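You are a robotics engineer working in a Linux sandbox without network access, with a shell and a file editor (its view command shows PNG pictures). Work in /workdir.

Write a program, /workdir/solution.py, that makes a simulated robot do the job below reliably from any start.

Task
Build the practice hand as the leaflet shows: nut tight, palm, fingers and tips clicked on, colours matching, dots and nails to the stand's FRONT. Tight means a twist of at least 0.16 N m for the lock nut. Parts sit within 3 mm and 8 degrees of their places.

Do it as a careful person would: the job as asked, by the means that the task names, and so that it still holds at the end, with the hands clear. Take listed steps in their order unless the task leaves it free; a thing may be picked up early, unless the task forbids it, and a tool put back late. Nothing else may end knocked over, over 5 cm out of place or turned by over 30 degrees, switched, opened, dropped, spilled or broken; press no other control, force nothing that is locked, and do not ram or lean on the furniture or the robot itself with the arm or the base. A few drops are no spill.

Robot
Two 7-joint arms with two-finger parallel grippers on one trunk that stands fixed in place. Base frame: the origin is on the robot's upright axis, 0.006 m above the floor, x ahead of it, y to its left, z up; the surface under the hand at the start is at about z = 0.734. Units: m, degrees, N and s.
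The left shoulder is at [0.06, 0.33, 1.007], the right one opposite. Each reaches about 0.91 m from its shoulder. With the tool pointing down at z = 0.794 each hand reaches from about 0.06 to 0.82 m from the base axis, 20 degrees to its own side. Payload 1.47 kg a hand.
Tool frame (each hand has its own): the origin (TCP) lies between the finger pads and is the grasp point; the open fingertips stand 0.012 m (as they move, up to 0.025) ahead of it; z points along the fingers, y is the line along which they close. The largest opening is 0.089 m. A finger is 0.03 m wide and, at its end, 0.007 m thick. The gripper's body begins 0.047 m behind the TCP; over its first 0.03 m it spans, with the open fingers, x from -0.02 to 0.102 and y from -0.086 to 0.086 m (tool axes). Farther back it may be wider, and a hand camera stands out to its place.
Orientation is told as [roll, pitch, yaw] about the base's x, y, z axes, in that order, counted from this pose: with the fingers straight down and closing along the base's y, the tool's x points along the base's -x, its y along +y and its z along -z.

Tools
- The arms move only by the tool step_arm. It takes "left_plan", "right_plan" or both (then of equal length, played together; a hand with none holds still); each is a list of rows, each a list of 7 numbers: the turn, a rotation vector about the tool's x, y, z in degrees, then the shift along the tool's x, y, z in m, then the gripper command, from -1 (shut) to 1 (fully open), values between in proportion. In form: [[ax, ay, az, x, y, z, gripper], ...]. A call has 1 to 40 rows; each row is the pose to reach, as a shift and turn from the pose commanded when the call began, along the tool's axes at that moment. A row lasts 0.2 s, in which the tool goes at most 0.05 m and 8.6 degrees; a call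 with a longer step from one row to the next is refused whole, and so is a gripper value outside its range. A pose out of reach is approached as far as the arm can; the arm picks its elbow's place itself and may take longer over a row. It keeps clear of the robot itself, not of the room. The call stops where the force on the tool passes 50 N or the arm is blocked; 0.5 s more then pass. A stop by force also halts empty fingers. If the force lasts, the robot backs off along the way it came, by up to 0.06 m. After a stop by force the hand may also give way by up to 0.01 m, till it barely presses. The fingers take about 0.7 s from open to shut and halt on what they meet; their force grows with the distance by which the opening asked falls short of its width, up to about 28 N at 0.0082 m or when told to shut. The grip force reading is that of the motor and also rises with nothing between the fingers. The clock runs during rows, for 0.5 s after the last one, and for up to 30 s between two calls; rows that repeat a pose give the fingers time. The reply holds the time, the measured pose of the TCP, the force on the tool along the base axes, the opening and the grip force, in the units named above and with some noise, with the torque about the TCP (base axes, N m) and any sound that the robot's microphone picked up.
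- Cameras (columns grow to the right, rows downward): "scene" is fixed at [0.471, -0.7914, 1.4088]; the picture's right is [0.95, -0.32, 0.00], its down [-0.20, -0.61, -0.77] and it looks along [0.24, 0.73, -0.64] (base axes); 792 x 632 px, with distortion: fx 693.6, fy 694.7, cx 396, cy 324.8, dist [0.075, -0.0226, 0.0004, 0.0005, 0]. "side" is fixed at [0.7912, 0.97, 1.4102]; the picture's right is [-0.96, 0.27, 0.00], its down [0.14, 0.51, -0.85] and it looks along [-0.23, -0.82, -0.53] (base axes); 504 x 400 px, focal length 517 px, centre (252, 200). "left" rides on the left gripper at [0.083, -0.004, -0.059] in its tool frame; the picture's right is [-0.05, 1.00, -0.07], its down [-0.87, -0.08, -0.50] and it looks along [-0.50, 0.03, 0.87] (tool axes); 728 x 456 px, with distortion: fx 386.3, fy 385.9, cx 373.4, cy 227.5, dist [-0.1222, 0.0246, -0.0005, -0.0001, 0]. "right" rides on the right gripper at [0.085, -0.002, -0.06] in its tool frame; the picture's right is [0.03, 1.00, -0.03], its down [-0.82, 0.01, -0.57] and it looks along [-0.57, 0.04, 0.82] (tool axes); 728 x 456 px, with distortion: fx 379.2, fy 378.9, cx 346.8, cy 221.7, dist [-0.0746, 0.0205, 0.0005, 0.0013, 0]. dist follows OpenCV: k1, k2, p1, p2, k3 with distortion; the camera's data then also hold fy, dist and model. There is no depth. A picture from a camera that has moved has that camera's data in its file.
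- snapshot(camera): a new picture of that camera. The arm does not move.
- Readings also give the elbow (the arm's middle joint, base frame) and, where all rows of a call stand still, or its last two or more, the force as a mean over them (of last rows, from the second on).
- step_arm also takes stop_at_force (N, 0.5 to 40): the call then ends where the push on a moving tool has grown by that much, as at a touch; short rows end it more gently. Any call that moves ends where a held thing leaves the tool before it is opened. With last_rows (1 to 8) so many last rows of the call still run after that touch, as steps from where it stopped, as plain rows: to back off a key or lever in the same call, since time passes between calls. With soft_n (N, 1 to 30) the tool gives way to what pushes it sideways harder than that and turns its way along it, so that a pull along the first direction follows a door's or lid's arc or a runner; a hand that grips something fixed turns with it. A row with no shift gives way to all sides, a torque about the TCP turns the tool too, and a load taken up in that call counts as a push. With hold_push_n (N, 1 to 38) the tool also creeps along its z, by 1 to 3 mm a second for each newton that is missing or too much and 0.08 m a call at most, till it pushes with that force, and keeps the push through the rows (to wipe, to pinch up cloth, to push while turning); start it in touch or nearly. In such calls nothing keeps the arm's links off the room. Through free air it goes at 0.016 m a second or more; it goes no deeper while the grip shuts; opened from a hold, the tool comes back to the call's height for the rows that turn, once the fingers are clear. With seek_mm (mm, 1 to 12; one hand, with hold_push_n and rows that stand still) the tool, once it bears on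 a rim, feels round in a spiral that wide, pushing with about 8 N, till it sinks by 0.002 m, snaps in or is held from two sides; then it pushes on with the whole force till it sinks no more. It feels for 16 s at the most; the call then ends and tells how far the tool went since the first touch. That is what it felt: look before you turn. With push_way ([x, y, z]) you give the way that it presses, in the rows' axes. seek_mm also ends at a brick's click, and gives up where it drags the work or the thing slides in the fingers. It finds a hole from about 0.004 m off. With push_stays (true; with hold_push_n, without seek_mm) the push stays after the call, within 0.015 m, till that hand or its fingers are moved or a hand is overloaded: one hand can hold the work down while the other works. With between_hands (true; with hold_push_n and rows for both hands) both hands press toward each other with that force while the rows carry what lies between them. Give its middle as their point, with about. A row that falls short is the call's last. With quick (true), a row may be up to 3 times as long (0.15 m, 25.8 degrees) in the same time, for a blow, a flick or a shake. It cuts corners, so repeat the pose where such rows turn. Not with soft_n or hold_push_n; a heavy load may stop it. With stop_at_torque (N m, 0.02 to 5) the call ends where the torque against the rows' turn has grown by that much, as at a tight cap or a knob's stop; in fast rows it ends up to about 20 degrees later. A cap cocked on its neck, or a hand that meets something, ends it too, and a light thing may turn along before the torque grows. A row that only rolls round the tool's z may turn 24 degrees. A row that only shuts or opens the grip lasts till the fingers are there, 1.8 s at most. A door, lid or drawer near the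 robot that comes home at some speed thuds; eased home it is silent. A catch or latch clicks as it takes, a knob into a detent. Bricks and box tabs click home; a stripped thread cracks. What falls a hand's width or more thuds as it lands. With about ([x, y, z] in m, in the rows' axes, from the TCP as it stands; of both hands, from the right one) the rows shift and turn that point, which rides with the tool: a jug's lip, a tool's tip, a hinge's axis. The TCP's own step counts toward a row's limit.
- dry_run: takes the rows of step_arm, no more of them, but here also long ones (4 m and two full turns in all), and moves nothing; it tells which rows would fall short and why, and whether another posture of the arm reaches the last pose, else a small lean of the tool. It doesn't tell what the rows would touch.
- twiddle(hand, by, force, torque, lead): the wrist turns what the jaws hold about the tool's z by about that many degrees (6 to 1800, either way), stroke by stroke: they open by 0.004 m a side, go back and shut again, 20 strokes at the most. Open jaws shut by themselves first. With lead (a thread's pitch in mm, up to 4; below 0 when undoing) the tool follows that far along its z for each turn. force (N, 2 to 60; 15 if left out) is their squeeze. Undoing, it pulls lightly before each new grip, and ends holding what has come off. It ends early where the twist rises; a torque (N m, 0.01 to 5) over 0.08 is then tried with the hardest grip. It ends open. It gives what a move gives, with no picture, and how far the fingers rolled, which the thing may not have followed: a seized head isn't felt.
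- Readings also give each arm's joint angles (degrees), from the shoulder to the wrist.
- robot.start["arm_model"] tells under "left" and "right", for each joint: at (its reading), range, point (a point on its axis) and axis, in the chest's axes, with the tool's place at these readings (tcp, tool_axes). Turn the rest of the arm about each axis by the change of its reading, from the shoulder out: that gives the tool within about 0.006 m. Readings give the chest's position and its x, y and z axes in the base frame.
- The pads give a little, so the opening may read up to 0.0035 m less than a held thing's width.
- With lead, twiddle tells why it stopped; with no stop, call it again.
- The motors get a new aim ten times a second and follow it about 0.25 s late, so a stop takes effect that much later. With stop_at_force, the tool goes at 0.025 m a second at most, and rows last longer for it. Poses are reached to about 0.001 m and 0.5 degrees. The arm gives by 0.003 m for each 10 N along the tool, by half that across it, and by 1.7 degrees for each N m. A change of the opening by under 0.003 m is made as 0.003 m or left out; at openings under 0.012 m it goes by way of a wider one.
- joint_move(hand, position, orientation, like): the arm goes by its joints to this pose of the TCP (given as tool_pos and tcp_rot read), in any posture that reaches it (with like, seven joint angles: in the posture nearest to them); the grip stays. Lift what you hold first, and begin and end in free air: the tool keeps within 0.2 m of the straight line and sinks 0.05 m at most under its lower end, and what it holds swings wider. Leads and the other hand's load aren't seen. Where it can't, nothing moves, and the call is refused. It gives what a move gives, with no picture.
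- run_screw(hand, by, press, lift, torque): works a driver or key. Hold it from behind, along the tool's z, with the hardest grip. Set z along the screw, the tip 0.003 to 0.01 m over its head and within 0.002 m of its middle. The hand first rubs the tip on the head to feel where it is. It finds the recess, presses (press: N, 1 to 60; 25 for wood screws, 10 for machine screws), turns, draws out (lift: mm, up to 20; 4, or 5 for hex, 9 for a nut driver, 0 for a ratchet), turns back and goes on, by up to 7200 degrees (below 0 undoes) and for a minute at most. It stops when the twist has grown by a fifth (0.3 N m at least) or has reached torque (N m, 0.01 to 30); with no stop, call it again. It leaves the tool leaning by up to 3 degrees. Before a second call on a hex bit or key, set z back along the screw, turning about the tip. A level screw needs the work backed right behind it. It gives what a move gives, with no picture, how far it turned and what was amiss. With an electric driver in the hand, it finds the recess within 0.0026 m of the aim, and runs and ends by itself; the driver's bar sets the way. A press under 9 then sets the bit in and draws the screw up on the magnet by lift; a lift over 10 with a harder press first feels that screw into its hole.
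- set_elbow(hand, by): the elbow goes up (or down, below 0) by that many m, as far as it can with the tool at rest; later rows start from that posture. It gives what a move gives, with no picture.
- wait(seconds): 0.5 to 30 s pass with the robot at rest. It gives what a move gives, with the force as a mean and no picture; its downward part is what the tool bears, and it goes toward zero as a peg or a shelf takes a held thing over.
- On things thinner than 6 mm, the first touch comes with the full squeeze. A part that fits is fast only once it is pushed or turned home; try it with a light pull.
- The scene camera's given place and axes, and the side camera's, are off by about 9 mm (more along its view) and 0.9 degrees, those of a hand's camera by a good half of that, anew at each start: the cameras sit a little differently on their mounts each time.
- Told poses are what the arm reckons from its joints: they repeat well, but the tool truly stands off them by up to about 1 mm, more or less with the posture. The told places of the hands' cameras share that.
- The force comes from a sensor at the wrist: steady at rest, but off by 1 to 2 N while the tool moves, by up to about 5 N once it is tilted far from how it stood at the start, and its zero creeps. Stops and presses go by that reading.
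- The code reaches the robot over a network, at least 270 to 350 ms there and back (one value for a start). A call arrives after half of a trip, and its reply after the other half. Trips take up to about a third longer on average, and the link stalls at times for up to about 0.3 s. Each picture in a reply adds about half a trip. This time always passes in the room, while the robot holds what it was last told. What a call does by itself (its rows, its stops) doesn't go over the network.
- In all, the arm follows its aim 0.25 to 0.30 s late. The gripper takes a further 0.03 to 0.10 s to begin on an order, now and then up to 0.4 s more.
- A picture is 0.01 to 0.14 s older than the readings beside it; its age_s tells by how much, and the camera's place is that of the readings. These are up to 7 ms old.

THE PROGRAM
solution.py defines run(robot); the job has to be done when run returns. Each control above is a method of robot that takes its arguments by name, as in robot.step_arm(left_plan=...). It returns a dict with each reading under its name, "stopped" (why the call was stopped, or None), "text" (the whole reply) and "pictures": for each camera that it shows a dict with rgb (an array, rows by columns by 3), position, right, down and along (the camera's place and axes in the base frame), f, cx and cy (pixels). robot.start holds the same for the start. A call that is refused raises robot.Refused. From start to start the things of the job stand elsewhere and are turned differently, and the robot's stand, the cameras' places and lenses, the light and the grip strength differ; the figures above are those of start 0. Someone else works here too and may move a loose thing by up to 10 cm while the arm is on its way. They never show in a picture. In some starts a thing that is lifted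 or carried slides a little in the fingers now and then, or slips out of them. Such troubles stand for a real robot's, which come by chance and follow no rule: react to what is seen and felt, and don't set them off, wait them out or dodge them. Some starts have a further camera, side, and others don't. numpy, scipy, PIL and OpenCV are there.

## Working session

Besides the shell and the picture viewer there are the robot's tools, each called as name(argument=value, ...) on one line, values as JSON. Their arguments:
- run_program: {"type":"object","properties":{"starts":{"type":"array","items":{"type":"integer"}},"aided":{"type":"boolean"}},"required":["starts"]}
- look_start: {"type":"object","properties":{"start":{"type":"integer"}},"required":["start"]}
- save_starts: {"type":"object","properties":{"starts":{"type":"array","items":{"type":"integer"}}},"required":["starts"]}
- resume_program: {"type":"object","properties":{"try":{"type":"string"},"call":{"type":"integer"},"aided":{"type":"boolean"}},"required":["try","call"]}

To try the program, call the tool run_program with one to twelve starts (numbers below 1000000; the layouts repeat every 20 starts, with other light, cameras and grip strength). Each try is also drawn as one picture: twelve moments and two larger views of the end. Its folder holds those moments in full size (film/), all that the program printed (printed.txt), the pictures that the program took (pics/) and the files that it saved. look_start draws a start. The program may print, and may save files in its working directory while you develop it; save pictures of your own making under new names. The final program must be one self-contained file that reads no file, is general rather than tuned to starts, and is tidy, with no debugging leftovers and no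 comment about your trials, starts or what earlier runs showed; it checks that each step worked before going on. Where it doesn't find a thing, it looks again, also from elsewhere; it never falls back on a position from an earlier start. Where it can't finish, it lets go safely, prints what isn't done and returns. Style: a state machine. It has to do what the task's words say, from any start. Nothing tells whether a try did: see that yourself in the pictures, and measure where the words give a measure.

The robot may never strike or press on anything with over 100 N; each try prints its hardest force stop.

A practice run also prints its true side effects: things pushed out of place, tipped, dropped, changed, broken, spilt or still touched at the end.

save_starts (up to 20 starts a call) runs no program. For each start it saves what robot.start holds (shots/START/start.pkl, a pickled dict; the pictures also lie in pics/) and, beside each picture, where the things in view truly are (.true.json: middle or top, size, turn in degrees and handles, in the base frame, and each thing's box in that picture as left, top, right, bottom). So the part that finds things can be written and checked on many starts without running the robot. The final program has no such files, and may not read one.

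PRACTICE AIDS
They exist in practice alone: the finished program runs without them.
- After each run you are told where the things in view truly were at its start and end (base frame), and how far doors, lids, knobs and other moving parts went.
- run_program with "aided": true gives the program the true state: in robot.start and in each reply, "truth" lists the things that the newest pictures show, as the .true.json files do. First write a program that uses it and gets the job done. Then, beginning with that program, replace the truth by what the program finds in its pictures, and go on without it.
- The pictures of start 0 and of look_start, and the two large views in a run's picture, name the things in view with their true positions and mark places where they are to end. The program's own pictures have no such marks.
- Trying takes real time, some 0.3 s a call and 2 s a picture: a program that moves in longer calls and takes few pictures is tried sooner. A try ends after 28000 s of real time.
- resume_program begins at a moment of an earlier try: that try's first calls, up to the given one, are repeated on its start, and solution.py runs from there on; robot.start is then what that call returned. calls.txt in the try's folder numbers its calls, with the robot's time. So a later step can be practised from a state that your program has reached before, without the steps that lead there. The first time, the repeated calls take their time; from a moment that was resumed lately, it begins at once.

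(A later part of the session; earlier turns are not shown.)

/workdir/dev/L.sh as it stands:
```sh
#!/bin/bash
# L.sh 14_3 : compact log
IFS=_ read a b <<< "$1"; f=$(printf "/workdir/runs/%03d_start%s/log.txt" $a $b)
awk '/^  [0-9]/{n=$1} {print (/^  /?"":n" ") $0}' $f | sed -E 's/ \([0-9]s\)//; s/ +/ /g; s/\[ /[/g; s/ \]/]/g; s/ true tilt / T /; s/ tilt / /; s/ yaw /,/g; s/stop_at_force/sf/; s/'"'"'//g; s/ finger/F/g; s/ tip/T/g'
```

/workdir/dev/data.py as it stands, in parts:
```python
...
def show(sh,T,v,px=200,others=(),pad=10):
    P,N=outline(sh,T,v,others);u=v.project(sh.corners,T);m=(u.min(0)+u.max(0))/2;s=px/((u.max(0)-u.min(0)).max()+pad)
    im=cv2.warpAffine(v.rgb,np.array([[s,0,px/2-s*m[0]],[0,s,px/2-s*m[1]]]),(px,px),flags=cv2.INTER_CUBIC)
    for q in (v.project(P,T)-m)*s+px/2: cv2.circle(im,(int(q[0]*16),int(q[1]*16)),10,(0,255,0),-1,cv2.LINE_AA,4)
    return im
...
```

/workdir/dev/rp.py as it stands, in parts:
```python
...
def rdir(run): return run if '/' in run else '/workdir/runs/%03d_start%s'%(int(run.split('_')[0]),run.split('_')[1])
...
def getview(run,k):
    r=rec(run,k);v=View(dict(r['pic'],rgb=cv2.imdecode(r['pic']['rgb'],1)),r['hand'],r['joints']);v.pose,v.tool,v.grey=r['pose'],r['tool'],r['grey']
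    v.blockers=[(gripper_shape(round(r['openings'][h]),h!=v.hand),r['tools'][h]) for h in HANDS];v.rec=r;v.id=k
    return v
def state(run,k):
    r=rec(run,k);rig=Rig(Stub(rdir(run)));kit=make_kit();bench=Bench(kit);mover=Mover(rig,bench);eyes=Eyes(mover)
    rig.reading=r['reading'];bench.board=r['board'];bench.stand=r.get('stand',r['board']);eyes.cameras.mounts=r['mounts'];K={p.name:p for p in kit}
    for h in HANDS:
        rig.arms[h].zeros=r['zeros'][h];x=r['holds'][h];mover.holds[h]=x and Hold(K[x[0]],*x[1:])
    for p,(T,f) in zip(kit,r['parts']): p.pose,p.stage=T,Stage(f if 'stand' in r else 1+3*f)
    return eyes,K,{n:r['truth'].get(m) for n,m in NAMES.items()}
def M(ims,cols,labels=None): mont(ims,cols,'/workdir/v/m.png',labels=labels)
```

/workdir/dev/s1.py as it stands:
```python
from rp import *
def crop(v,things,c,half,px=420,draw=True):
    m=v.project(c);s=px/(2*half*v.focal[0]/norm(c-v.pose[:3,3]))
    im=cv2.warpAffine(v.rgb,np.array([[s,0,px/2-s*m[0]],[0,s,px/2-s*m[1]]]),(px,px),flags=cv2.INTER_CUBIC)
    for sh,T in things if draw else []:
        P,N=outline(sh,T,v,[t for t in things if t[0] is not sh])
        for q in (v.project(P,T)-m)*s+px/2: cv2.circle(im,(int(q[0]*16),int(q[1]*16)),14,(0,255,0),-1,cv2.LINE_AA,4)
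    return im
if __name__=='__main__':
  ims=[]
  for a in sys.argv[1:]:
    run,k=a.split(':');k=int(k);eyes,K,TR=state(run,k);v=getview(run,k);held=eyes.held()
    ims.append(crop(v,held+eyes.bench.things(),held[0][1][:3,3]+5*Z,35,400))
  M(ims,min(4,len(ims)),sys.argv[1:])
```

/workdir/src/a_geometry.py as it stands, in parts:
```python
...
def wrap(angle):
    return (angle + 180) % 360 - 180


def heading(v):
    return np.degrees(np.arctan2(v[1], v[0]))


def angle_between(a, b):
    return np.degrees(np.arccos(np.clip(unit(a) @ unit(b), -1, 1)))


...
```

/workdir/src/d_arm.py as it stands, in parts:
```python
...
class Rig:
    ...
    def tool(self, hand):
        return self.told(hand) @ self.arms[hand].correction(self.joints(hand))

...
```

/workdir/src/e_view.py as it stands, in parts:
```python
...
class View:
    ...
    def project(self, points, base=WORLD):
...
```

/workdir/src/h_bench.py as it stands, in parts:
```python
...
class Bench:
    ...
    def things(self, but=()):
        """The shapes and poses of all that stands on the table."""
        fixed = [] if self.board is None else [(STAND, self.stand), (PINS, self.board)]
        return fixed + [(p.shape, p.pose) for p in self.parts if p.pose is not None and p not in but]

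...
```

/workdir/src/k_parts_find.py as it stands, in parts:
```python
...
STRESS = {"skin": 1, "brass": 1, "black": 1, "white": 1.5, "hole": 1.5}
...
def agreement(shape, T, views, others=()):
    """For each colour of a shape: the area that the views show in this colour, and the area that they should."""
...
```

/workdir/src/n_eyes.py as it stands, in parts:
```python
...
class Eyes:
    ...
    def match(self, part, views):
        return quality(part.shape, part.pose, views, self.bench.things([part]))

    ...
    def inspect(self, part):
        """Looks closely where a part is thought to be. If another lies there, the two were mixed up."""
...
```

```bash
cd /workdir; dev/L.sh 14_14 | grep -B12 'not tight' | grep -v 'joint\|snap' | cut -c1-150 | sed 's/the torque grew by the amount asked/TQ/'; dev/L.sh 14_3 | grep -B4 -A7 'stroke -0.19' | cut -c1-150;  dev/L.sh 14_4 | grep -B40 -m1 'lined up' | grep -v 'joint\|snap' | tail -12| cut -c1-130; dev/L.sh 14_14 | awk '$1>1095 && $1<1204' | grep -v 'joint\|step' | cut -c1-130; dev/L.sh 14_14 | grep -B9 'inspect ringF' | grep -v joint| cut -c1-130; dev/L.sh 14_3 | grep -B9 -m3 'inspect thumbF' | tail -9 | grep -v joint| cut -c1-130
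```

```text
 332 t699 step_ l [692.3 160.5 850.6] F [-2.1 0.1 4.3] Tz0.64 w41.2 
332 stroke -0.66
 333 t700 step_ l [692.3 160.5 850.6] F [0.1 0.2 -0.1] Tz0.00 w49.9 
 334 t702 step_ l [692.2 160.4 850.5] F [0.2 0.2 0.] Tz-0.01 w49.9 
 335 t704 step_ l [692.2 160.5 850.6] F [-0.1 -0.2 0.7] Tz0.16 w40.7 
 336 t705 step_ l [692.3 160.7 850.4] F [0.2 0.9 0.2] Tz-0.24 w40.7 {stop_at_torque: 0.3} {stopped: row 3: TQ}
 337 t707 step_ l [692.3 160.7 850.4] F [-1.8 0.8 4.5] Tz-0.10 w40.7 
 338 t708 step_ l [692.4 160.8 850.4] F [-1.7 0.3 4.7] Tz0.60 w40.7 
338 stroke -0.62
 339 t710 step_ l [692.4 160.9 850.3] F [0.1 0.4 0.2] Tz-0.01 w49.9 
 340 t711 step_ l [692.9 159.4 850.2] F [-0.3 0.4 -0.1] Tz-0.01 w49.9 
 341 t714 step_ l [691.4 155.7 895.6] F [0. 0.3 0.] Tz-0.01 w49.9 {sf: 10} 
341 !! fasten [nut] n341: the nut is not tight
--
 462 t900 step_ l [693.3 160.8 850.2] F [0. 0.5 0.5] Tz-0.15 w40.7 {stop_at_torque: 0.3} {stopped: row 3: TQ}
 463 t902 step_ l [693.2 160.7 850.2] F [-1.3 1.1 4.3] Tz-0.03 w40.7 
 464 t904 step_ l [693.3 160.9 850.1] F [-0.9 0.5 3.6] Tz0.62 w40.7 
464 stroke -0.62
 465 t905 step_ l [693.4 160.8 850.] F [0.2 0.5 0.] Tz0.00 w49.9 
 466 t906 step_ l [692.4 160.5 851.2] F [0.2 0.1 -0.2] Tz0.00 w49.9 
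 467 t908 step_ l [692.8 160.3 851.6] F [1.1 0.4 -0.3] Tz-0.08 w40.5 
 468 t910 step_ l [692.9 160.6 851.4] F [0.1 0.5 0.3] Tz0.05 w40.5 {stop_at_torque: 0.3} {stopped: row 3: TQ}
468 stroke -0.05
 469 t911 step_ l [692.9 160.6 851.4] F [0.3 0.4 -0.2] Tz0.00 w49.7 
 470 t912 step_ l [693.2 160.4 850.9] F [0.3 0.3 -0.1] Tz0.01 w49.7 
 471 t915 step_ l [691.2 156.9 895.5] F [0.1 0. -0.4] Tz0.00 w49.7 {sf: 10} 
471 !! fasten [nut] n471: the nut is not tight
 288 t593 step_ l [695.5 65.6 847.5] F [1.9 -2.1 -0.7] Tz0.02 w42.0 
 289 t598 step_ l [693.1 58.9 846.9] F [2.2 -1.2 -0.8] Tz-0.24 w41.1 {stop_at_torque: 0.3} {stopped: row 21: the torque grew by the amount asked}
 290 t600 step_ l [693.1 58.9 846.9] F [-0.5 0.2 2.9] Tz-0.06 w41.1 
 291 t602 step_ l [693.1 58.7 846.8] F [-1.3 0.3 4.] Tz0.18 w41.1 
291 stroke -0.19
 292 t604 step_ l [693. 58.7 846.8] F [0.6 0.6 -0.7] Tz-0.02 w49.9 
 293 t609 step_ l [696.4 66.7 848.6] F [0.4 0.4 -0.6] Tz0.00 w49.9 
 294 t610 step_ l [695.9 66.3 848.7] F [-0.5 0.5 -0.6] Tz0.02 w41.1 
 295 t612 step_ l [697.2 65.7 848.1] F [1. 0.7 -0.4] Tz-0.47 w40.0 {stop_at_torque: 0.3} {stopped: row 4: the torque grew by the amount asked}
295 stroke 0.47
 296 t613 step_ l [697.2 65.6 848.1] F [0.3 0.4 -0.5] Tz-0.01 w49.3 
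 297 t616 step_ l [694.2 63.2 892.5] F [0.4 0.3 -0.7] Tz-0.01 w49.3 {sf: 10} 
522 sight_held q0.22 [610.2 349.4 816.9] 3.1,151.9 | err [-0.8 0.4 -0.1] T 0,83.0 inhand [18.3 0.1 36.1]
522 put_on left
528 sight_held q0.23 [699.1 1.4 987.6] 0.8,-94.7 | err [0.1 -0.6 0.6] T 3,-162.0 inhand [17.9 0.1 36.]
 529 t1021 step_ l [700.5 0. 952.7] F [0.3 -0.4 -0.3] Tz0.01 w21.3 {sf: 5.0} 
536 track s0.71 [702.5 62.4] -92.9 true [703. 63.] -93.0
536 sight_held q0.21 [699.1 2.3 932.2] 0.8,-119.9 | err [0.1 -0.7 0.2] T 4,-161.0 inhand [18. 0. 35.9]
536 aim 2 [702.4 -0.2 934.1] move [0.6 -0.4 -18.7] turn [0.5 0.5 27.]
 537 t1033 step_ l [702.8 0.3 949.] F [1.6 -0.9 -0.3] Tz0.01 w21.3 {sf: 5.0} 
539 track s0.73 [702.6 62.6] -92.7 true [703. 63.] -93.0
539 sight_held q0.37 [699.9 2.9 928.6] 3.3,-132.4 | err [-0.1 -0.1 0.6] T 3,-135.0 inhand [17.6 0.4 35.9]
539 aim 2 [704.5 1.6 933.7] move [-1.2 -0.4 -15.1] turn [1.2 3.1 39.7]
539 !! put_on [thumbF] n539: the thumbF cant be lined up in this grip
 1098 snap left
 1099 snap right
1099 track s0.76 [693.3 157.4] -90.8 true [693. 158.] -90.0
1099 on_seat littleF q0.79 [0. 0.1 -0.] [0.2 -0.5 1.4] SEAT [693.8 191.9 948.4] 0.0,-90.8 | err [0.8 -0.1 0.4] T 0,-89.0
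 1109 snap left
 1115 snap left
1115 !! locate [thumbT] n1115: the thumbT is not where it seemed to be
1115 withdraw left
1116 withdraw right
 1121 snap left
 1126 snap left
1126 search thumbT [531. 439. 754.6] 93.3,172.7 | err [-77. 545. 0.6] T 87,-75.0
 1131 snap left
 1137 snap left
1137 !! locate [thumbT] n1137: the thumbT is not where it seemed to be
1137 withdraw left
1138 withdraw right
 1143 snap left
 1148 snap left
1148 search thumbT [605.4 -96.7 754.7] 93.6,-89.9 | err [-2.6 9.3 0.7] T 87,-75.0
 1156 snap right
 1162 snap right
1162 inspect thumbT [608.8 -106.8 753.3] 87.8,-75.7 | err [0.8 -0.8 -0.7] T 87,-75.0
1162 plan (13s) thumbT: left merit 0.44 th-25 ph-90 w19.3 cost 3.5 to [611.6 250.2 744.7] seats=False 
1162 pick thumbT
 1172 snap left
1172 confirm thumbT q0.89 [608.3 -106.8 753.4] 87.8,-75.3 | err [0.3 -0.8 -0.6] T 87,-75.0
 1177 snap left
1177 sight_held q0.51 [607.8 -105.8 794.3] 88.0,-75.5 | err [-0.2 0.2 0.3] T 87,-76.0 inhand [-3.1 -0.3 35.9]
1177 set_down left
 1183 snap left
1183 sight_held q0.49 [611.7 249.7 801.8] 0.3,-22.9 | err [0.7 0.7 0.8] T 1,-24.0 inhand [-3.4 -0.2 35.4]
1185 release thumbT
 1193 snap left
 1199 snap left
1199 inspect thumbT [611.7 249.6 761.8] 0.5,-24.1 | err [0.7 0.6 0.8] T 0,-23.0
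1199 plan thumbT: left merit 0.67 th10 ph-150 w19.9 cost 1.3 to [692.5 96.4 910.9] seats=True 
1199 pick thumbT
 996 snap left
 1002 snap left
1002 inspect ringF [709.5 445.5 773.9] 0.1,-176.8 | err [0.5 0.5 0.9] T 0,7.0
 458 snap left
 464 snap left
464 inspect thumbF [617.1 158. 763.2] 1.3,70.0 | err [0.1 0. 2.2] T 0,-6.0
```

```bash
cd /workdir; for r in 10_2 10_3 10_7 14_4 14_5; do echo == $r; dev/L.sh $r | grep -B3 -A5 -m1 'torque grew' | cut -c1-150 | sed 's/the torque grew by the amount asked/TQ/; s/stop_at_torque/st/'; done; dev/L.sh 14_14 | grep -B1 -A3 'torque grew' | grep step | awk '{for(i=1;i<=NF;i++) if($i~/^Tz/) printf "%s%s ", $i, (/torque grew/?"*":"")}'; dev/L.sh 14_14 | grep track | awk '$1<600' | cut -c1-70 | tail -6
```

```text
== 10_2
 230 t488 step_ l [674.3 189.1 852.2] F [-0.1 0.6 0.7] Tz0.00 w50.2 
 231 t493 step_ l [676.3 196.6 853.1] F [-0.4 0.2 0.4] Tz-0.01 w50.2 
 232 t495 step_ l [676.2 196.5 853.3] F [-0.3 0.3 0.6] Tz-0.01 w42.2 
 233 t500 step_ l [674.6 190.1 852.4] F [0.7 2.4 0.8] Tz-0.29 w42.2 {st: 0.3} {stopped: row 20: TQ, stopp
233 stroke 14 150 -0.01 -0.29
 234 t501 step_ l [674.5 189.2 852.3] F [0.2 0.6 0.6] Tz-0.01 w50.2 
 235 t506 step_ l [676.9 195.2 852.7] F [-0.4 0.2 0.6] Tz-0.02 w50.2 
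 236 snap left
236 [674.3 193. 831.5] 0.0,-84.7 | err [0.3 -0. 0.5] T 0,-99.0
== 10_3
 222 t473 step_ l [693.4 59.4 848.2] F [0.3 0.2 -0.6] Tz-0.03 w49.5 
 223 t478 step_ l [695.5 64.2 849.3] F [0.3 0.2 -0.3] Tz0.01 w49.5 
 224 t479 step_ l [695. 64.6 848.9] F [0.4 0.2 -0.7] Tz-0.01 w42.0 
 225 t484 step_ l [693.4 58.6 848.3] F [3. -0.6 -0.4] Tz-0.23 w41.1 {st: 0.3} {stopped: row 20: TQ, stopp
225 stroke 14 150 0.01 -0.22
 226 t486 step_ l [693.3 59.8 848.1] F [0.6 0.4 -0.5] Tz-0.04 w50.4 
 227 t490 step_ l [695.8 66.4 848.9] F [0.6 0.3 -1.] Tz0.01 w50.4 
 228 snap left
228 [693.6 62.5 825.6] 0.0,-86.1 | err [0.6 0.5 -0.4] T 0,11.0
== 10_7
 278 t562 step_ l [723.8 48.1 860.3] F [-0.5 0.4 0.4] Tz0.00 w50.0 
 279 t566 step_ l [724.4 49.3 859.9] F [-0.6 0.6 0.2] Tz-0.07 w50.0 
 280 t567 step_ l [724.3 49. 860.1] F [-0.7 0.7 0.4] Tz-0.06 w41.6 
 281 t570 step_ l [724. 45.7 859.7] F [1.9 -0.2 0.2] Tz-0.27 w41.6 {st: 0.3} {stopped: row 12: TQ, stoppe
281 stroke 24 90 -0.07 -0.27
 282 t572 step_ l [723.6 46.8 859.8] F [0. 0.2 -0.3] Tz-0.02 w49.7 
 283 t575 step_ l [722.8 50. 859.5] F [-0.7 0.5 -0.1] Tz-0.06 w49.7 
 284 snap left
284 [722.3 48.5 835.5] 0.0,-86.6 | err [0.3 1.5 -0.5] T 0,-157.0
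== 14_4
 332 t675 step_ l [702.5 61.1 866.8] F [0. -0.3 0.] Tz0.03 w49.5 
 333 t679 step_ l [702.7 64. 867.] F [0.1 0. -0.2] Tz0.02 w49.5 
 334 t681 step_ l [703. 63. 867.2] F [0.4 -2.7 1.7] Tz0.04 w41.1 
 335 t684 step_ l [702.1 61.6 866.6] F [1.2 -0.9 1.1] Tz-0.30 w39.9 {st: 0.3} {stopped: row 13: TQ}
335 stroke 0.32
 336 t686 step_ l [702.1 61.7 866.5] F [0.2 0. -0.3] Tz0.02 w49.2 
 337 t688 step_ l [697.7 72.3 909.6] F [0.1 -0.2 0.] Tz0.02 w49.2 {sf: 10} 
 338 t690 joint l [676.1 84.7 935.9] F [0. -0.2 0.] Tz0.03 w49.2 
 339 t692 joint l [633. 66.7 963.] F [-0.3 -0.5 -0.1] Tz0.05 w49.2 
== 14_5
 284 t604 step_ l [690.1 126. 855.8] F [-0.4 0.6 -0.8] Tz0.02 w50.1 
 285 t609 step_ l [692.6 132.3 857.3] F [-0.7 0.5 -0.7] Tz0.00 w50.1 
 286 t610 step_ l [692.4 132.7 857.1] F [-0.5 0.4 -0.5] Tz0.00 w40.0 
 287 t616 step_ l [690.5 126.8 856.5] F [-1. 1.5 0.1] Tz-0.33 w40.0 {st: 0.3} {stopped: row 21: TQ}
287 stroke 0.34
 288 t617 step_ l [690.4 126.7 856.4] F [-0.5 0.8 -0.3] Tz0.01 w49.3 
 289 t620 step_ l [690.6 130.2 901.4] F [-0.5 0.6 -0.8] Tz0.00 w49.3 {sf: 10} 
 290 t621 joint l [670.4 131. 932.2] F [-0.4 0.6 -0.6] Tz0.00 w49.3 
 291 t622 joint l [640.8 114.1 965.3] F [-0.5 0.5 -0.7] Tz-0.01 w49.3 
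Tz-0.01 Tz-0.12* Tz0.04 Tz0.54 Tz-0.23 Tz0.08* Tz-0.01 Tz-0.01 Tz0.09 Tz-0.22* Tz0.19 Tz0.60 Tz-0.16 Tz-0.22* Tz0.21 Tz0.56 Tz0.22 Tz-0.21* Tz0.20 Tz0.57 Tz0.22 Tz-0.14* Tz0.07 Tz0.64 Tz0.16 Tz-0.24* Tz-0.10 Tz0.60 Tz-0.15 Tz-0.18* Tz0.11 Tz0.60 Tz0.19 Tz-0.17* Tz0.17 Tz0.71 Tz-0.03 Tz-0.17* Tz0.05 Tz0.66 Tz-0.08 Tz-0.14* Tz0.22 Tz0.71 Tz0.11 Tz-0.16* Tz0.07 Tz0.69 Tz-0.07 Tz-0.15* Tz0.10 Tz0.50 Tz-0.10 Tz-0.16* Tz-0.08 Tz0.64 Tz0.09 Tz-0.14* Tz0.23 Tz0.77 Tz0.03 Tz-0.09* Tz-0.01 Tz-0.01 Tz-0.04 Tz-0.08* Tz0.00 Tz-0.01 Tz0.00 Tz-0.13* Tz0.18 Tz0.58 Tz0.18 Tz-0.11* Tz0.00 Tz0.00 Tz0.09 Tz0.05* Tz-0.01 Tz0.00 Tz0.16 Tz-0.14* Tz0.12 Tz0.76 Tz0.20 Tz-0.15* Tz0.27 Tz0.74 Tz-0.10 Tz-0.12* Tz0.00 Tz0.68 Tz0.30 Tz-0.12* Tz0.07 Tz0.60 Tz-0.06 Tz-0.11* Tz-0.01 Tz-0.01 Tz0.25 Tz-0.15* Tz-0.08 Tz0.73 Tz0.16 Tz-0.15* Tz-0.03 Tz0.62 Tz-0.08 Tz0.05* Tz0.00 Tz0.01 Tz0.23 Tz-0.09* Tz-0.01 Tz-0.01 Tz0.14 Tz-0.13* Tz0.03 Tz0.76 Tz0.35 Tz-0.13* Tz0.04 Tz0.79 Tz0.05 Tz-0.12* Tz0.05 Tz0.76 Tz0.01 Tz0.00* Tz0.00 Tz0.00 Tz0.46 Tz-0.11* Tz0.01 Tz0.00 Tz0.29 Tz-0.20* Tz-0.17 Tz0.73 Tz0.16 Tz-0.24* Tz-0.36 Tz0.56 Tz-0.06 Tz-0.45* Tz0.00 Tz0.01 352 track s0.58 [690.9 157.1] -85.1 true [690. 157.] -86.0
482 track s0.58 [691.4 157.2] -85.1 true [691. 157.] -86.0
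543 track s0.58 [692.5 158.4] -85.1 true [692. 158.] -90.0
580 track s0.58 [692.6 157.9] -85.1 true [692. 158.] -90.0
583 track s0.58 [692.6 157.9] -85.1 true [692. 158.] -90.0
589 track s0.58 [692.8 157.9] -85.1 true [692. 158.] -90.0
```

```bash
cd /workdir/dev; cat > i1.py <<'E'
from s1 import *
import re
def inspections(run):
    out=[];snaps=[]
    for l in open(rdir(run)+'/log.txt'):
        m=re.match(r'  (\d+) snap',l)
        if m: snaps.append(int(m.group(1)));continue
        if l.startswith('  ') or l.startswith('match'): continue
        m=re.match(r'inspect \(\d+s\) ([a-z ]+) \[',l) or re.match(r'!! locate \[([a-z ]+)\].*seemed',l)
        if m and snaps: out.append((m.group(1),snaps[-4:]))
        snaps=[]
    return out
def redo(run,name,ks):
    eyes,K,TR=state(run,ks[-1]);views=[getview(run,k) for k in ks];p=K[name];T0=p.pose
    eyes.close_views=lambda *a,**k:views
    try: eyes.inspect(p)
    except Trouble as e: return eyes,p,None,views,TR[name],T0
    return eyes,p,p.pose,views,TR[name],T0
if __name__=='__main__':
  ims=[];lab=[]
  for run in sys.argv[1:]:
    for name,ks in inspections(run):
        if ' ' not in name or run=='14_3' and 800<ks[0]<1250: continue
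        t=time.time();eyes,p,T,views,tr,T0=redo(run,name,ks)
        if T is None: print(run,ks,name,'none');continue
        ag=agreement(p.shape,T,views,eyes.bench.things([p]));c=[k for k in ag if k not in STRESS][0]
        err=wrap(heading(T[:3,0])-tr['yaw'])
        print(run,ks,name,f"t{angle_between(T[:3,2],Z):.0f} e{err:.0f} q{eyes.match(p,views):.2f}",ag[c].round(),f'{time.time()-t:.1f}s', f"before {wrap(heading(T0[:3,0])-tr['yaw']):.0f}")
        if abs(err)>8: ims+=[show(p.shape,T,v,260) for v in views];lab+=[f'{run}:{k}' for k in ks]
  if ims: M(ims,6,lab)
E
OMP_NUM_THREADS=1 timeout 500 python i1.py 14_3 14_4 14_5 14_14
```

```text
14_3 [397, 403] thumb finger t90 e-0 q0.79 [0. 0.] 1.3s before -24
14_3 [427, 433] thumb finger t90 e-1 q0.88 [0. 0.] 1.2s before -1
14_3 [458, 464] thumb finger t1 e76 q0.69 [0. 0.] 1.1s before -1
14_3 [482, 488] thumb finger t0 e0 q0.79 [37. 37.] 1.1s before 76
14_3 [536, 542] index finger t0 e1 q0.81 [58. 58.] 1.1s before 176
14_3 [590, 595] middle finger t0 e-13 q0.83 [0. 0.] 1.0s before -35
14_3 [634, 640] middle finger t0 e-1 q0.86 [59. 59.] 1.0s before 1
14_3 [687, 693] ring finger t0 e0 q0.78 [58. 58.] 0.8s before -169
14_3 [738, 744] little finger t0 e-1 q0.75 [69. 69.] 0.8s before 179
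14_3 [793, 799] thumb tip t88 e-0 q0.75 [442. 544.] 0.7s before 0
14_3 [1274, 1280] thumb tip t1 e-0 q0.73 [707. 886.] 0.7s before 1
14_3 [1339, 1345] thumb tip t1 e-1 q0.68 [657. 853.] 0.7s before 35
14_3 [1498, 1504] thumb tip t1 e-1 q0.67 [704. 912.] 0.7s before 4
14_4 [470, 476] thumb finger t90 e-134 q0.62 [0. 3.] 1.2s before -157
14_4 [505, 511] thumb finger t2 e78 q0.59 [ 0. 28.] 1.1s before -75
14_4 [559, 565] thumb finger t0 e-0 q0.80 [65. 65.] 1.1s before 0
14_4 [623, 628] index finger t0 e2 q0.83 [35. 35.] 1.1s before 1
14_4 [683, 689] middle finger t90 e0 q0.84 [0. 0.] 1.1s before 0
14_4 [718, 724] middle finger t0 e-0 q0.83 [0. 0.] 1.0s before -5
14_4 [821, 827] ring finger t0 e1 q0.83 [51. 51.] 0.9s before -10
14_4 [874, 881] little finger t0 e-0 q0.83 [37. 37.] 0.8s before 5
14_4 [935, 941] thumb tip t87 e-0 q0.79 [305. 393.] 0.7s before -1
14_4 [966, 972] thumb tip t0 e1 q0.83 [516. 592.] 0.7s before 0
14_4 [1122, 1128] thumb tip t1 e-0 q0.77 [592. 694.] 0.7s before -1
14_4 [1279, 1285] thumb tip t1 e1 q0.69 [509. 671.] 0.7s before -1
14_4 [1439, 1445] thumb tip t1 e0 q0.73 [546. 693.] 0.7s before 1
14_5 [639, 646] thumb finger t89 e-0 q0.78 [0. 0.] 1.2s before -32
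14_5 [674, 680] thumb finger t2 e79 q0.70 [0. 0.] 1.1s before 2
14_5 [699, 705] thumb finger t0 e9 q0.70 [ 6. 34.] 1.1s before 79
14_14 [762, 768] thumb finger t89 e-0 q0.75 [0. 0.] 1.2s before 0
14_14 [799, 805] thumb finger t0 e1 q0.77 [49. 49.] 1.2s before -0
14_14 [853, 859] index finger t0 e-1 q0.77 [60. 60.] 1.1s before -68
14_14 [909, 915] middle finger t90 e0 q0.83 [0. 0.] 1.1s before 0
14_14 [941, 947] middle finger t0 e-1 q0.84 [33. 33.] 0.9s before -3
14_14 [996, 1002] ring finger t0 e176 q0.65 [ 0. 40.] 0.8s before 177
14_14 [1054, 1060] little finger t0 e0 q0.75 [56. 56.] 0.7s before 150
14_14 [1109, 1115] thumb tip none
14_14 [1131, 1137] thumb tip none
14_14 [1156, 1162] thumb tip t88 e-1 q0.87 [411. 448.] 0.6s before -15
14_14 [1193, 1199] thumb tip t0 e-1 q0.84 [869. 925.] 0.6s before 0
14_14 [1346, 1352] thumb tip t1 e-1 q0.74 [692. 836.] 0.6s before -1
14_14 [1539, 1544] thumb tip t96 e61 q0.72 [423. 493.] 0.7s before -120
```

View /workdir/v/m.png

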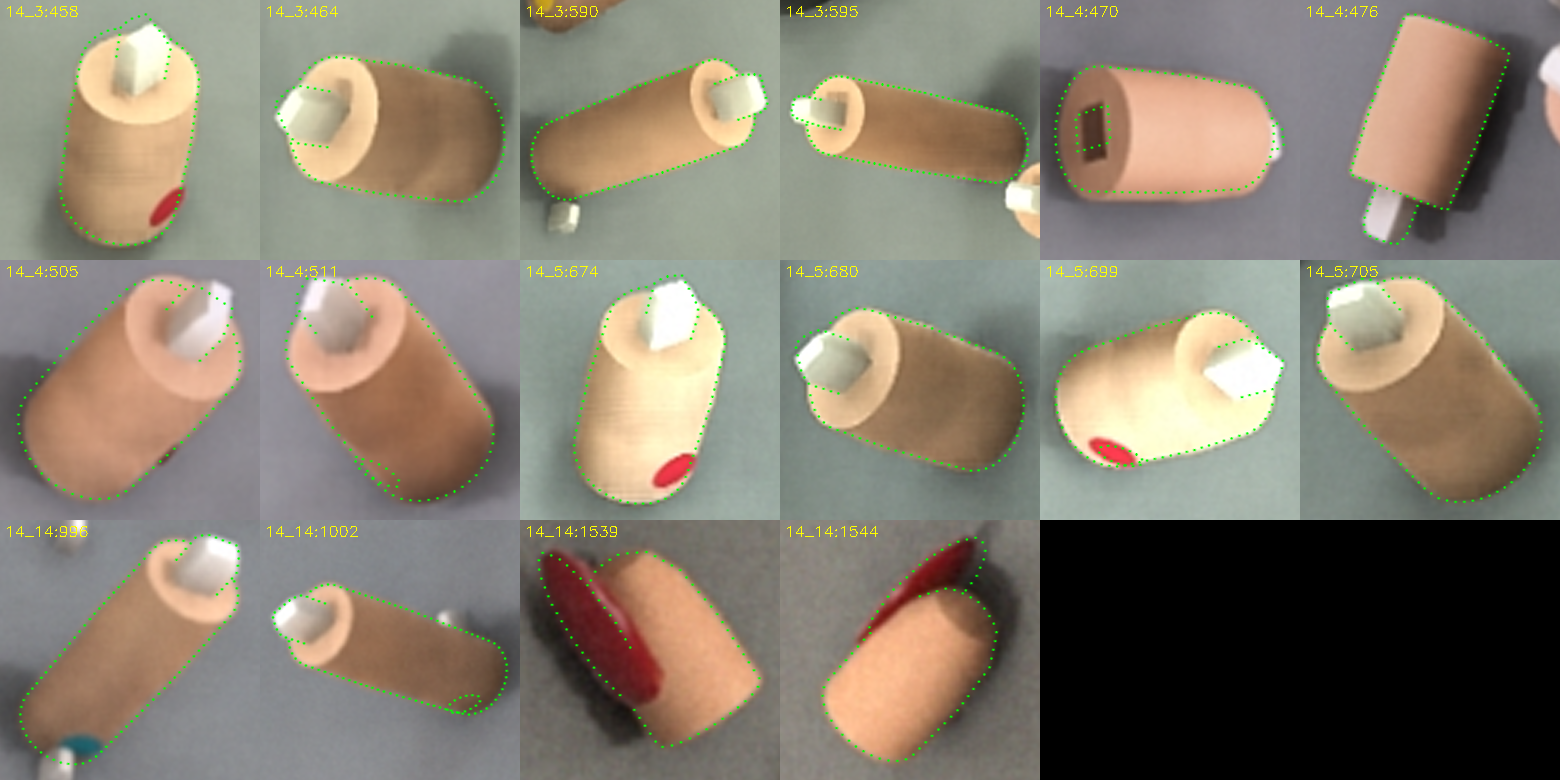

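```bash
cd /workdir/dev; python - <<'E'
from s1 import *
ims=[]
for run,k,name in (('14_3',809,'thumb tip'),('14_3',1142,'thumb tip'),('14_14',1109,'thumb tip'),('14_14',1131,'thumb tip')):
    eyes,K,TR=state(run,k);v=getview(run,k);p=K[name];im=v.rgb.copy()
    for q in v.project(p.shape.corners,p.pose): cv2.circle(im,(int(q[0]),int(q[1])),0,(0,255,0),-1)
    print(p.centre,v.tool[:3,3],v.tool[:3,2],v.tool[:3,0]);ims.append(im)
M(ims,2)
E
```

```text
[ 553.11 -149.15  742.84] [ 499.31 -150.41  767.37] [ 0.98  0.03 -0.2 ] [-0.2   0.05 -0.98]
[ 552.89 -149.21  742.96] [ 500.13 -150.74  768.22] [ 0.98  0.02 -0.21] [-0.21  0.04 -0.98]
[705.32 295.18 752.82] [657.76 295.59 844.58] [ 0.47  0.08 -0.88] [-0.07 -0.99 -0.13]
[531.03 439.03 754.57] [485.17 426.15 846.01] [ 0.43  0.21 -0.88] [ 0.21 -0.97 -0.13]
```

View /workdir/v/m.png

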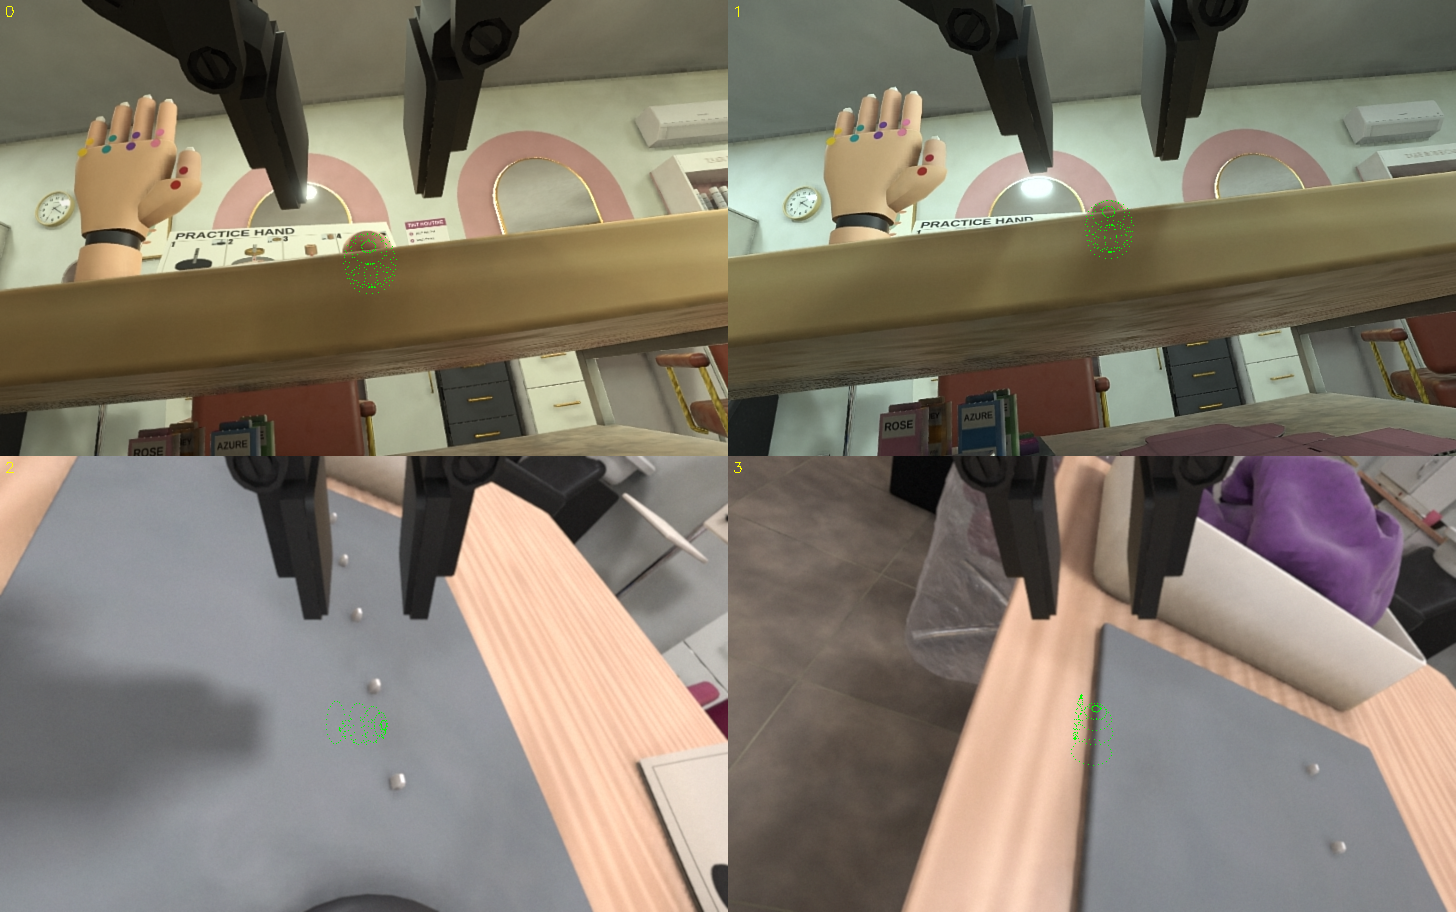

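```bash
cd /workdir; dev/L.sh 14_3 | grep -B9 REFUSED | cut -c1-250; grep -c differs runs/014*/log.txt; grep -h differs runs/014*/log.txt | cut -c1-160 | head -5; grep -h 'out of reach' runs/014*/log.txt | cut -c1-200;  dev/L.sh 14_14 | awk '$1>=1352 && $1<=1381' | grep -v 'joint\|snap\|track' | cut -c1-130; dev/L.sh 14_4 | awk '$1>=350 && $1<=420' | grep -v 'joint\|snap\|track' | cut -c1-130 | head -30
```

```text
 610 t1135 joint l [704.4 120.3 1053.] F [-0.4 0.8 -0.7] Tz-0.12 w16.7 
 611 t1137 joint l [726.6 95.9 1066.1] F [-0.4 0.4 -1.2] Tz-0.06 w16.7 
 612 t1139 joint l [724.2 72.2 1062.1] F [-0.4 0.3 -1.1] Tz-0.05 w16.7 
 613 t1141 joint l [703.4 56.9 1047.3] F [-0.3 0.3 -1.2] Tz-0.05 w16.7 
 615 snap left
615 sight_held q0.55 [695.5 51.3 1026.9] 0.4,-85.3 | err [0.5 1.3 -0.1] T 1,-87.0 inhand [30.9 -0.3 44.2]
 616 t1146 step_ l [702.1 57. 996.5] F [-0.5 0.4 -1.] Tz-0.05 w16.7 {sf: 5.0} 
 617 t1148 joint r [582.8 -267.9 1016.9] F [1. -0.1 0.6] Tz0.04 w38.5 
 618 t1150 joint r [595.2 -140.5 943.9] F [0.7 0. 0.6] Tz0.03 w38.5 
618 619 REFUSED joint_move was refused: it found no way there; nothing moved ([51.0, 12.0, -23.0, 143.0, 24.0, -32.0, -18.0], [83.0, 37.0, -36.0, 145.0, 30.0, -72.0, -17.0])
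runs/014_start14/log.txt:8
runs/014_start3/log.txt:23
runs/014_start4/log.txt:16
runs/014_start5/log.txt:51
  56 t85 joint r [ 621.4 -222.3 1028.3] F [ 0.2  0.2 -1.6] Tz0.02 w88.8  {'differs': array([-16.,  -0.,  17.,  -0.,  -0.,  -0.,   0.])}
  80 t151 joint l [515.7 301.3 861.4] F [0.5 0.1 0.1] Tz-0.03 w88.8  {'differs': array([-14.,  -0.,  14.,  -0.,   2.,   0.,  -1.])}
  133 t248 joint r [530.1 -85.2 929.9] F [ 0.6  0.5 -1.5] Tz0.02 w88.8  {'differs': array([ 23.,   1., -23.,   0.,  -1.,  -0.,   0.])}
  619 t1171 joint l [ 645.2  170.1 1111.6] F [ 0.5 -0.3 -0.9] Tz0.01 w38.0  {'differs': array([-8., -0.,  8.,  0., -1., -0.,  0.])}
  878 t1637 joint r [561.3  91.5 957.2] F [ 1.   1.5 -1.9] Tz-0.19 w88.8  {'differs': array([ 30.,  48., -49., -10., 105.,  57., -59.])}
1352 inspect thumbT [608.9 270.3 761.6] 0.7,-86.1 | err [0.9 0.3 0.6] T 0,-85.0
1352 plan thumbT: right merit 0.81 th60 ph-10 w18.9 cost 0.4 to [692.8 96.1 910.9] seats=True 
1352 pick thumbT
 1355 t2517 step_ r [460.2 -396.2 1097.] F [0.4 0.5 -1.4] Tz-0.04 w30.8 
1361 confirm thumbT q0.67 [609.2 269.3 761.5] 0.7,-85.0 | err [1.2 -0.7 0.5] T 0,-85.0
 1362 t2531 step_ r [607.4 253. 776.1] F [1.3 0. -0.7] Tz0.18 w30.8 {sf: 5.0} 
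 1363 t2533 step_ r [608.1 256.7 774.5] F [1.4 -0.2 -1.1] Tz0.20 w30.8 {sf: 5.0} 
 1364 t2534 step_ r [608.3 256.7 775.] F [1.6 0. -0.8] Tz0.21 w19.1 
 1365 t2537 step_ r [608.4 256.2 814.9] F [1.6 -0.1 -1.1] Tz0.21 w19.1 {sf: 10} 
1366 sight_held q0.48 [609. 269.1 800.8] 0.8,-88.2 | err [1. -0.9 -0.2] T 1,-87.0 inhand [-20.2 -0.1 26.7]
1366 put_on right
1370 sight_held q0.47 [691.5 96.9 1023.5] 0.4,-88.4 | err [0.5 -0.1 0.5] T 0,-89.0 inhand [-20.2 -0. 26.7]
 1371 t2549 step_ r [691.1 83.1 958.6] F [1.5 0.5 -0.9] Tz0.19 w19.1 {sf: 5.0} 
1378 sight_held q0.43 [692.4 95.3 944.7] 3.2,-90.1 | err [0.4 -0.7 0.7] T 1,-91.0 inhand [-20.4 -0.3 25.]
1378 aim 2 [690.6 83.4 940.2] move [0.4 1.8 -17.3] turn [2.9 -1.3 -0.4]
 1379 t2560 step_ r [690.2 83.7 952.9] F [1.5 0.1 -0.5] Tz0.20 w19.1 {sf: 5.0} 
1381 sight_held q0.43 [691.8 96.2 940.8] 4.5,-91.5 | err [-0.2 -0.8 1.8] T 3,-92.0 inhand [-20.5 -0.6 23.2]
1381 aim 2 [691. 83.1 939.3] move [1.1 1.6 -12.7] turn [4.3 -1. 0.9]
359 inspect palm [703.8 -139.7 771.7] 95.9,-26.7 | err [-0.2 0.3 -0.3] T 96,-27.0
359 plan palm: right merit 0.84 th-90 ph-80 w55.8 cost -4.1 to [714.7 -88.3 1777.6] seats=False left merit 1.05 th-70 ph0 w35.6 co
359 pick palm
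 360 t729 step_ r [627.3 -131.8 902.4] F [-0.1 -0.3 1.1] Tz0.02 w68.1 
364 confirm palm q0.72 [703.9 -139.5 771.5] 96.5,-26.5 | err [-0.1 0.5 -0.5] T 96,-27.0
 365 t737 step_ r [713.7 -88.7 792.9] F [1.2 0.5 3.] Tz0.05 w68.4 {sf: 5.0} 
 366 t739 step_ r [714.8 -88. 789.8] F [1.9 1.2 3.2] Tz0.11 w68.4 {sf: 5.0} 
 367 t741 step_ r [713.2 -88.2 789.4] F [-0.4 0.7 4.6] Tz0.02 w55.2 
 368 t743 step_ r [713.1 -88.5 829.6] F [-0.2 -0.1 -1.3] Tz0.00 w55.2 {sf: 10} 
369 sight_held q0.70 [702.4 -142.4 813.] 96.3,-28.0 | err [3.4 0.6 1.] T 96,-31.0 inhand [-3.3 0.6 11.3]
369 hand_over
 372 t749 step_ l [459.8 396.5 1097.1] F [-0.3 -0.3 -0.3] Tz0.03 w59.1 
378 sight_held q0.72 [639.8 -61.7 905.] 117.2,-94.3 | err [-0.2 -0.7 0.] T 117,-95.0 inhand [-4.7 0.4 11.9]
 379 t762 step_ l [633.2 -30.7 913.1] F [0.3 -0.4 0.2] Tz-0.01 w59.1 {sf: 5.0} 
 380 t763 step_ l [634.4 -34.9 911.8] F [0.1 -0.2 -0.2] Tz0.01 w59.1 {sf: 5.0} 
 381 t765 step_ l [634.4 -34.6 911.6] F [-0.1 -0.7 0.] Tz0.21 w31.2 
381 release palm
 382 t766 step_ r [681.7 -65.3 946.] F [-0.2 -0.2 0.9] Tz0.01 w61.5 
 383 t769 step_ r [656.6 -74.1 984.9] F [-0.1 -0.2 1.1] Tz0.00 w61.5 {sf: 10} 
385 put_on left
391 sight_held q0.73 [702.2 49.8 933.2] 0.8,-93.9 | err [0.2 -0.2 0.2] T 2,-95.0 inhand [51.4 -0.2 32.4]
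 392 t783 step_ l [702.7 74.3 932.1] F [0.3 -0.1 -1.2] Tz-0.01 w31.2 {sf: 5.0} 
399 sight_held q0.79 [701.5 49.2 923.7] 1.1,-94.4 | err [0.5 0.2 0.7] T 1,-94.0 inhand [51.6 0.3 32.4]
399 aim 2 [702.8 74.1 909.9] move [-0.4 0.8 -22.4] turn [0.9 0.2 0.8]
 400 t794 step_ l [703.1 74. 928.3] F [0.2 -0.3 -1.4] Tz-0.01 w31.2 {sf: 5.0} 
402 sight_held q0.78 [701.7 49.2 919.2] 0.3,-93.8 | err [-0.3 1.2 0.2] T 0,-94.0 inhand [51.8 0.2 32.4]
402 aim 2 [702.8 74.1 910.] move [-0.5 -0.2 -18.2] turn [-0.2 0.2 0.1]
 403 t797 step_ l [703.1 74. 928.2] F [0.2 -0.3 -1.4] Tz-0.02 w31.2 {sf: 5.0} 
 404 t805 step_ l [702.5 74. 911.4] F [0.2 -0.4 0.8] Tz-0.01 w31.2 {sf: 4} {stopped: row 34: touch}
 405 t807 step_ l [702.5 74. 911.3] F [0.1 -0.3 2.7] Tz0.01 w31.2 
```

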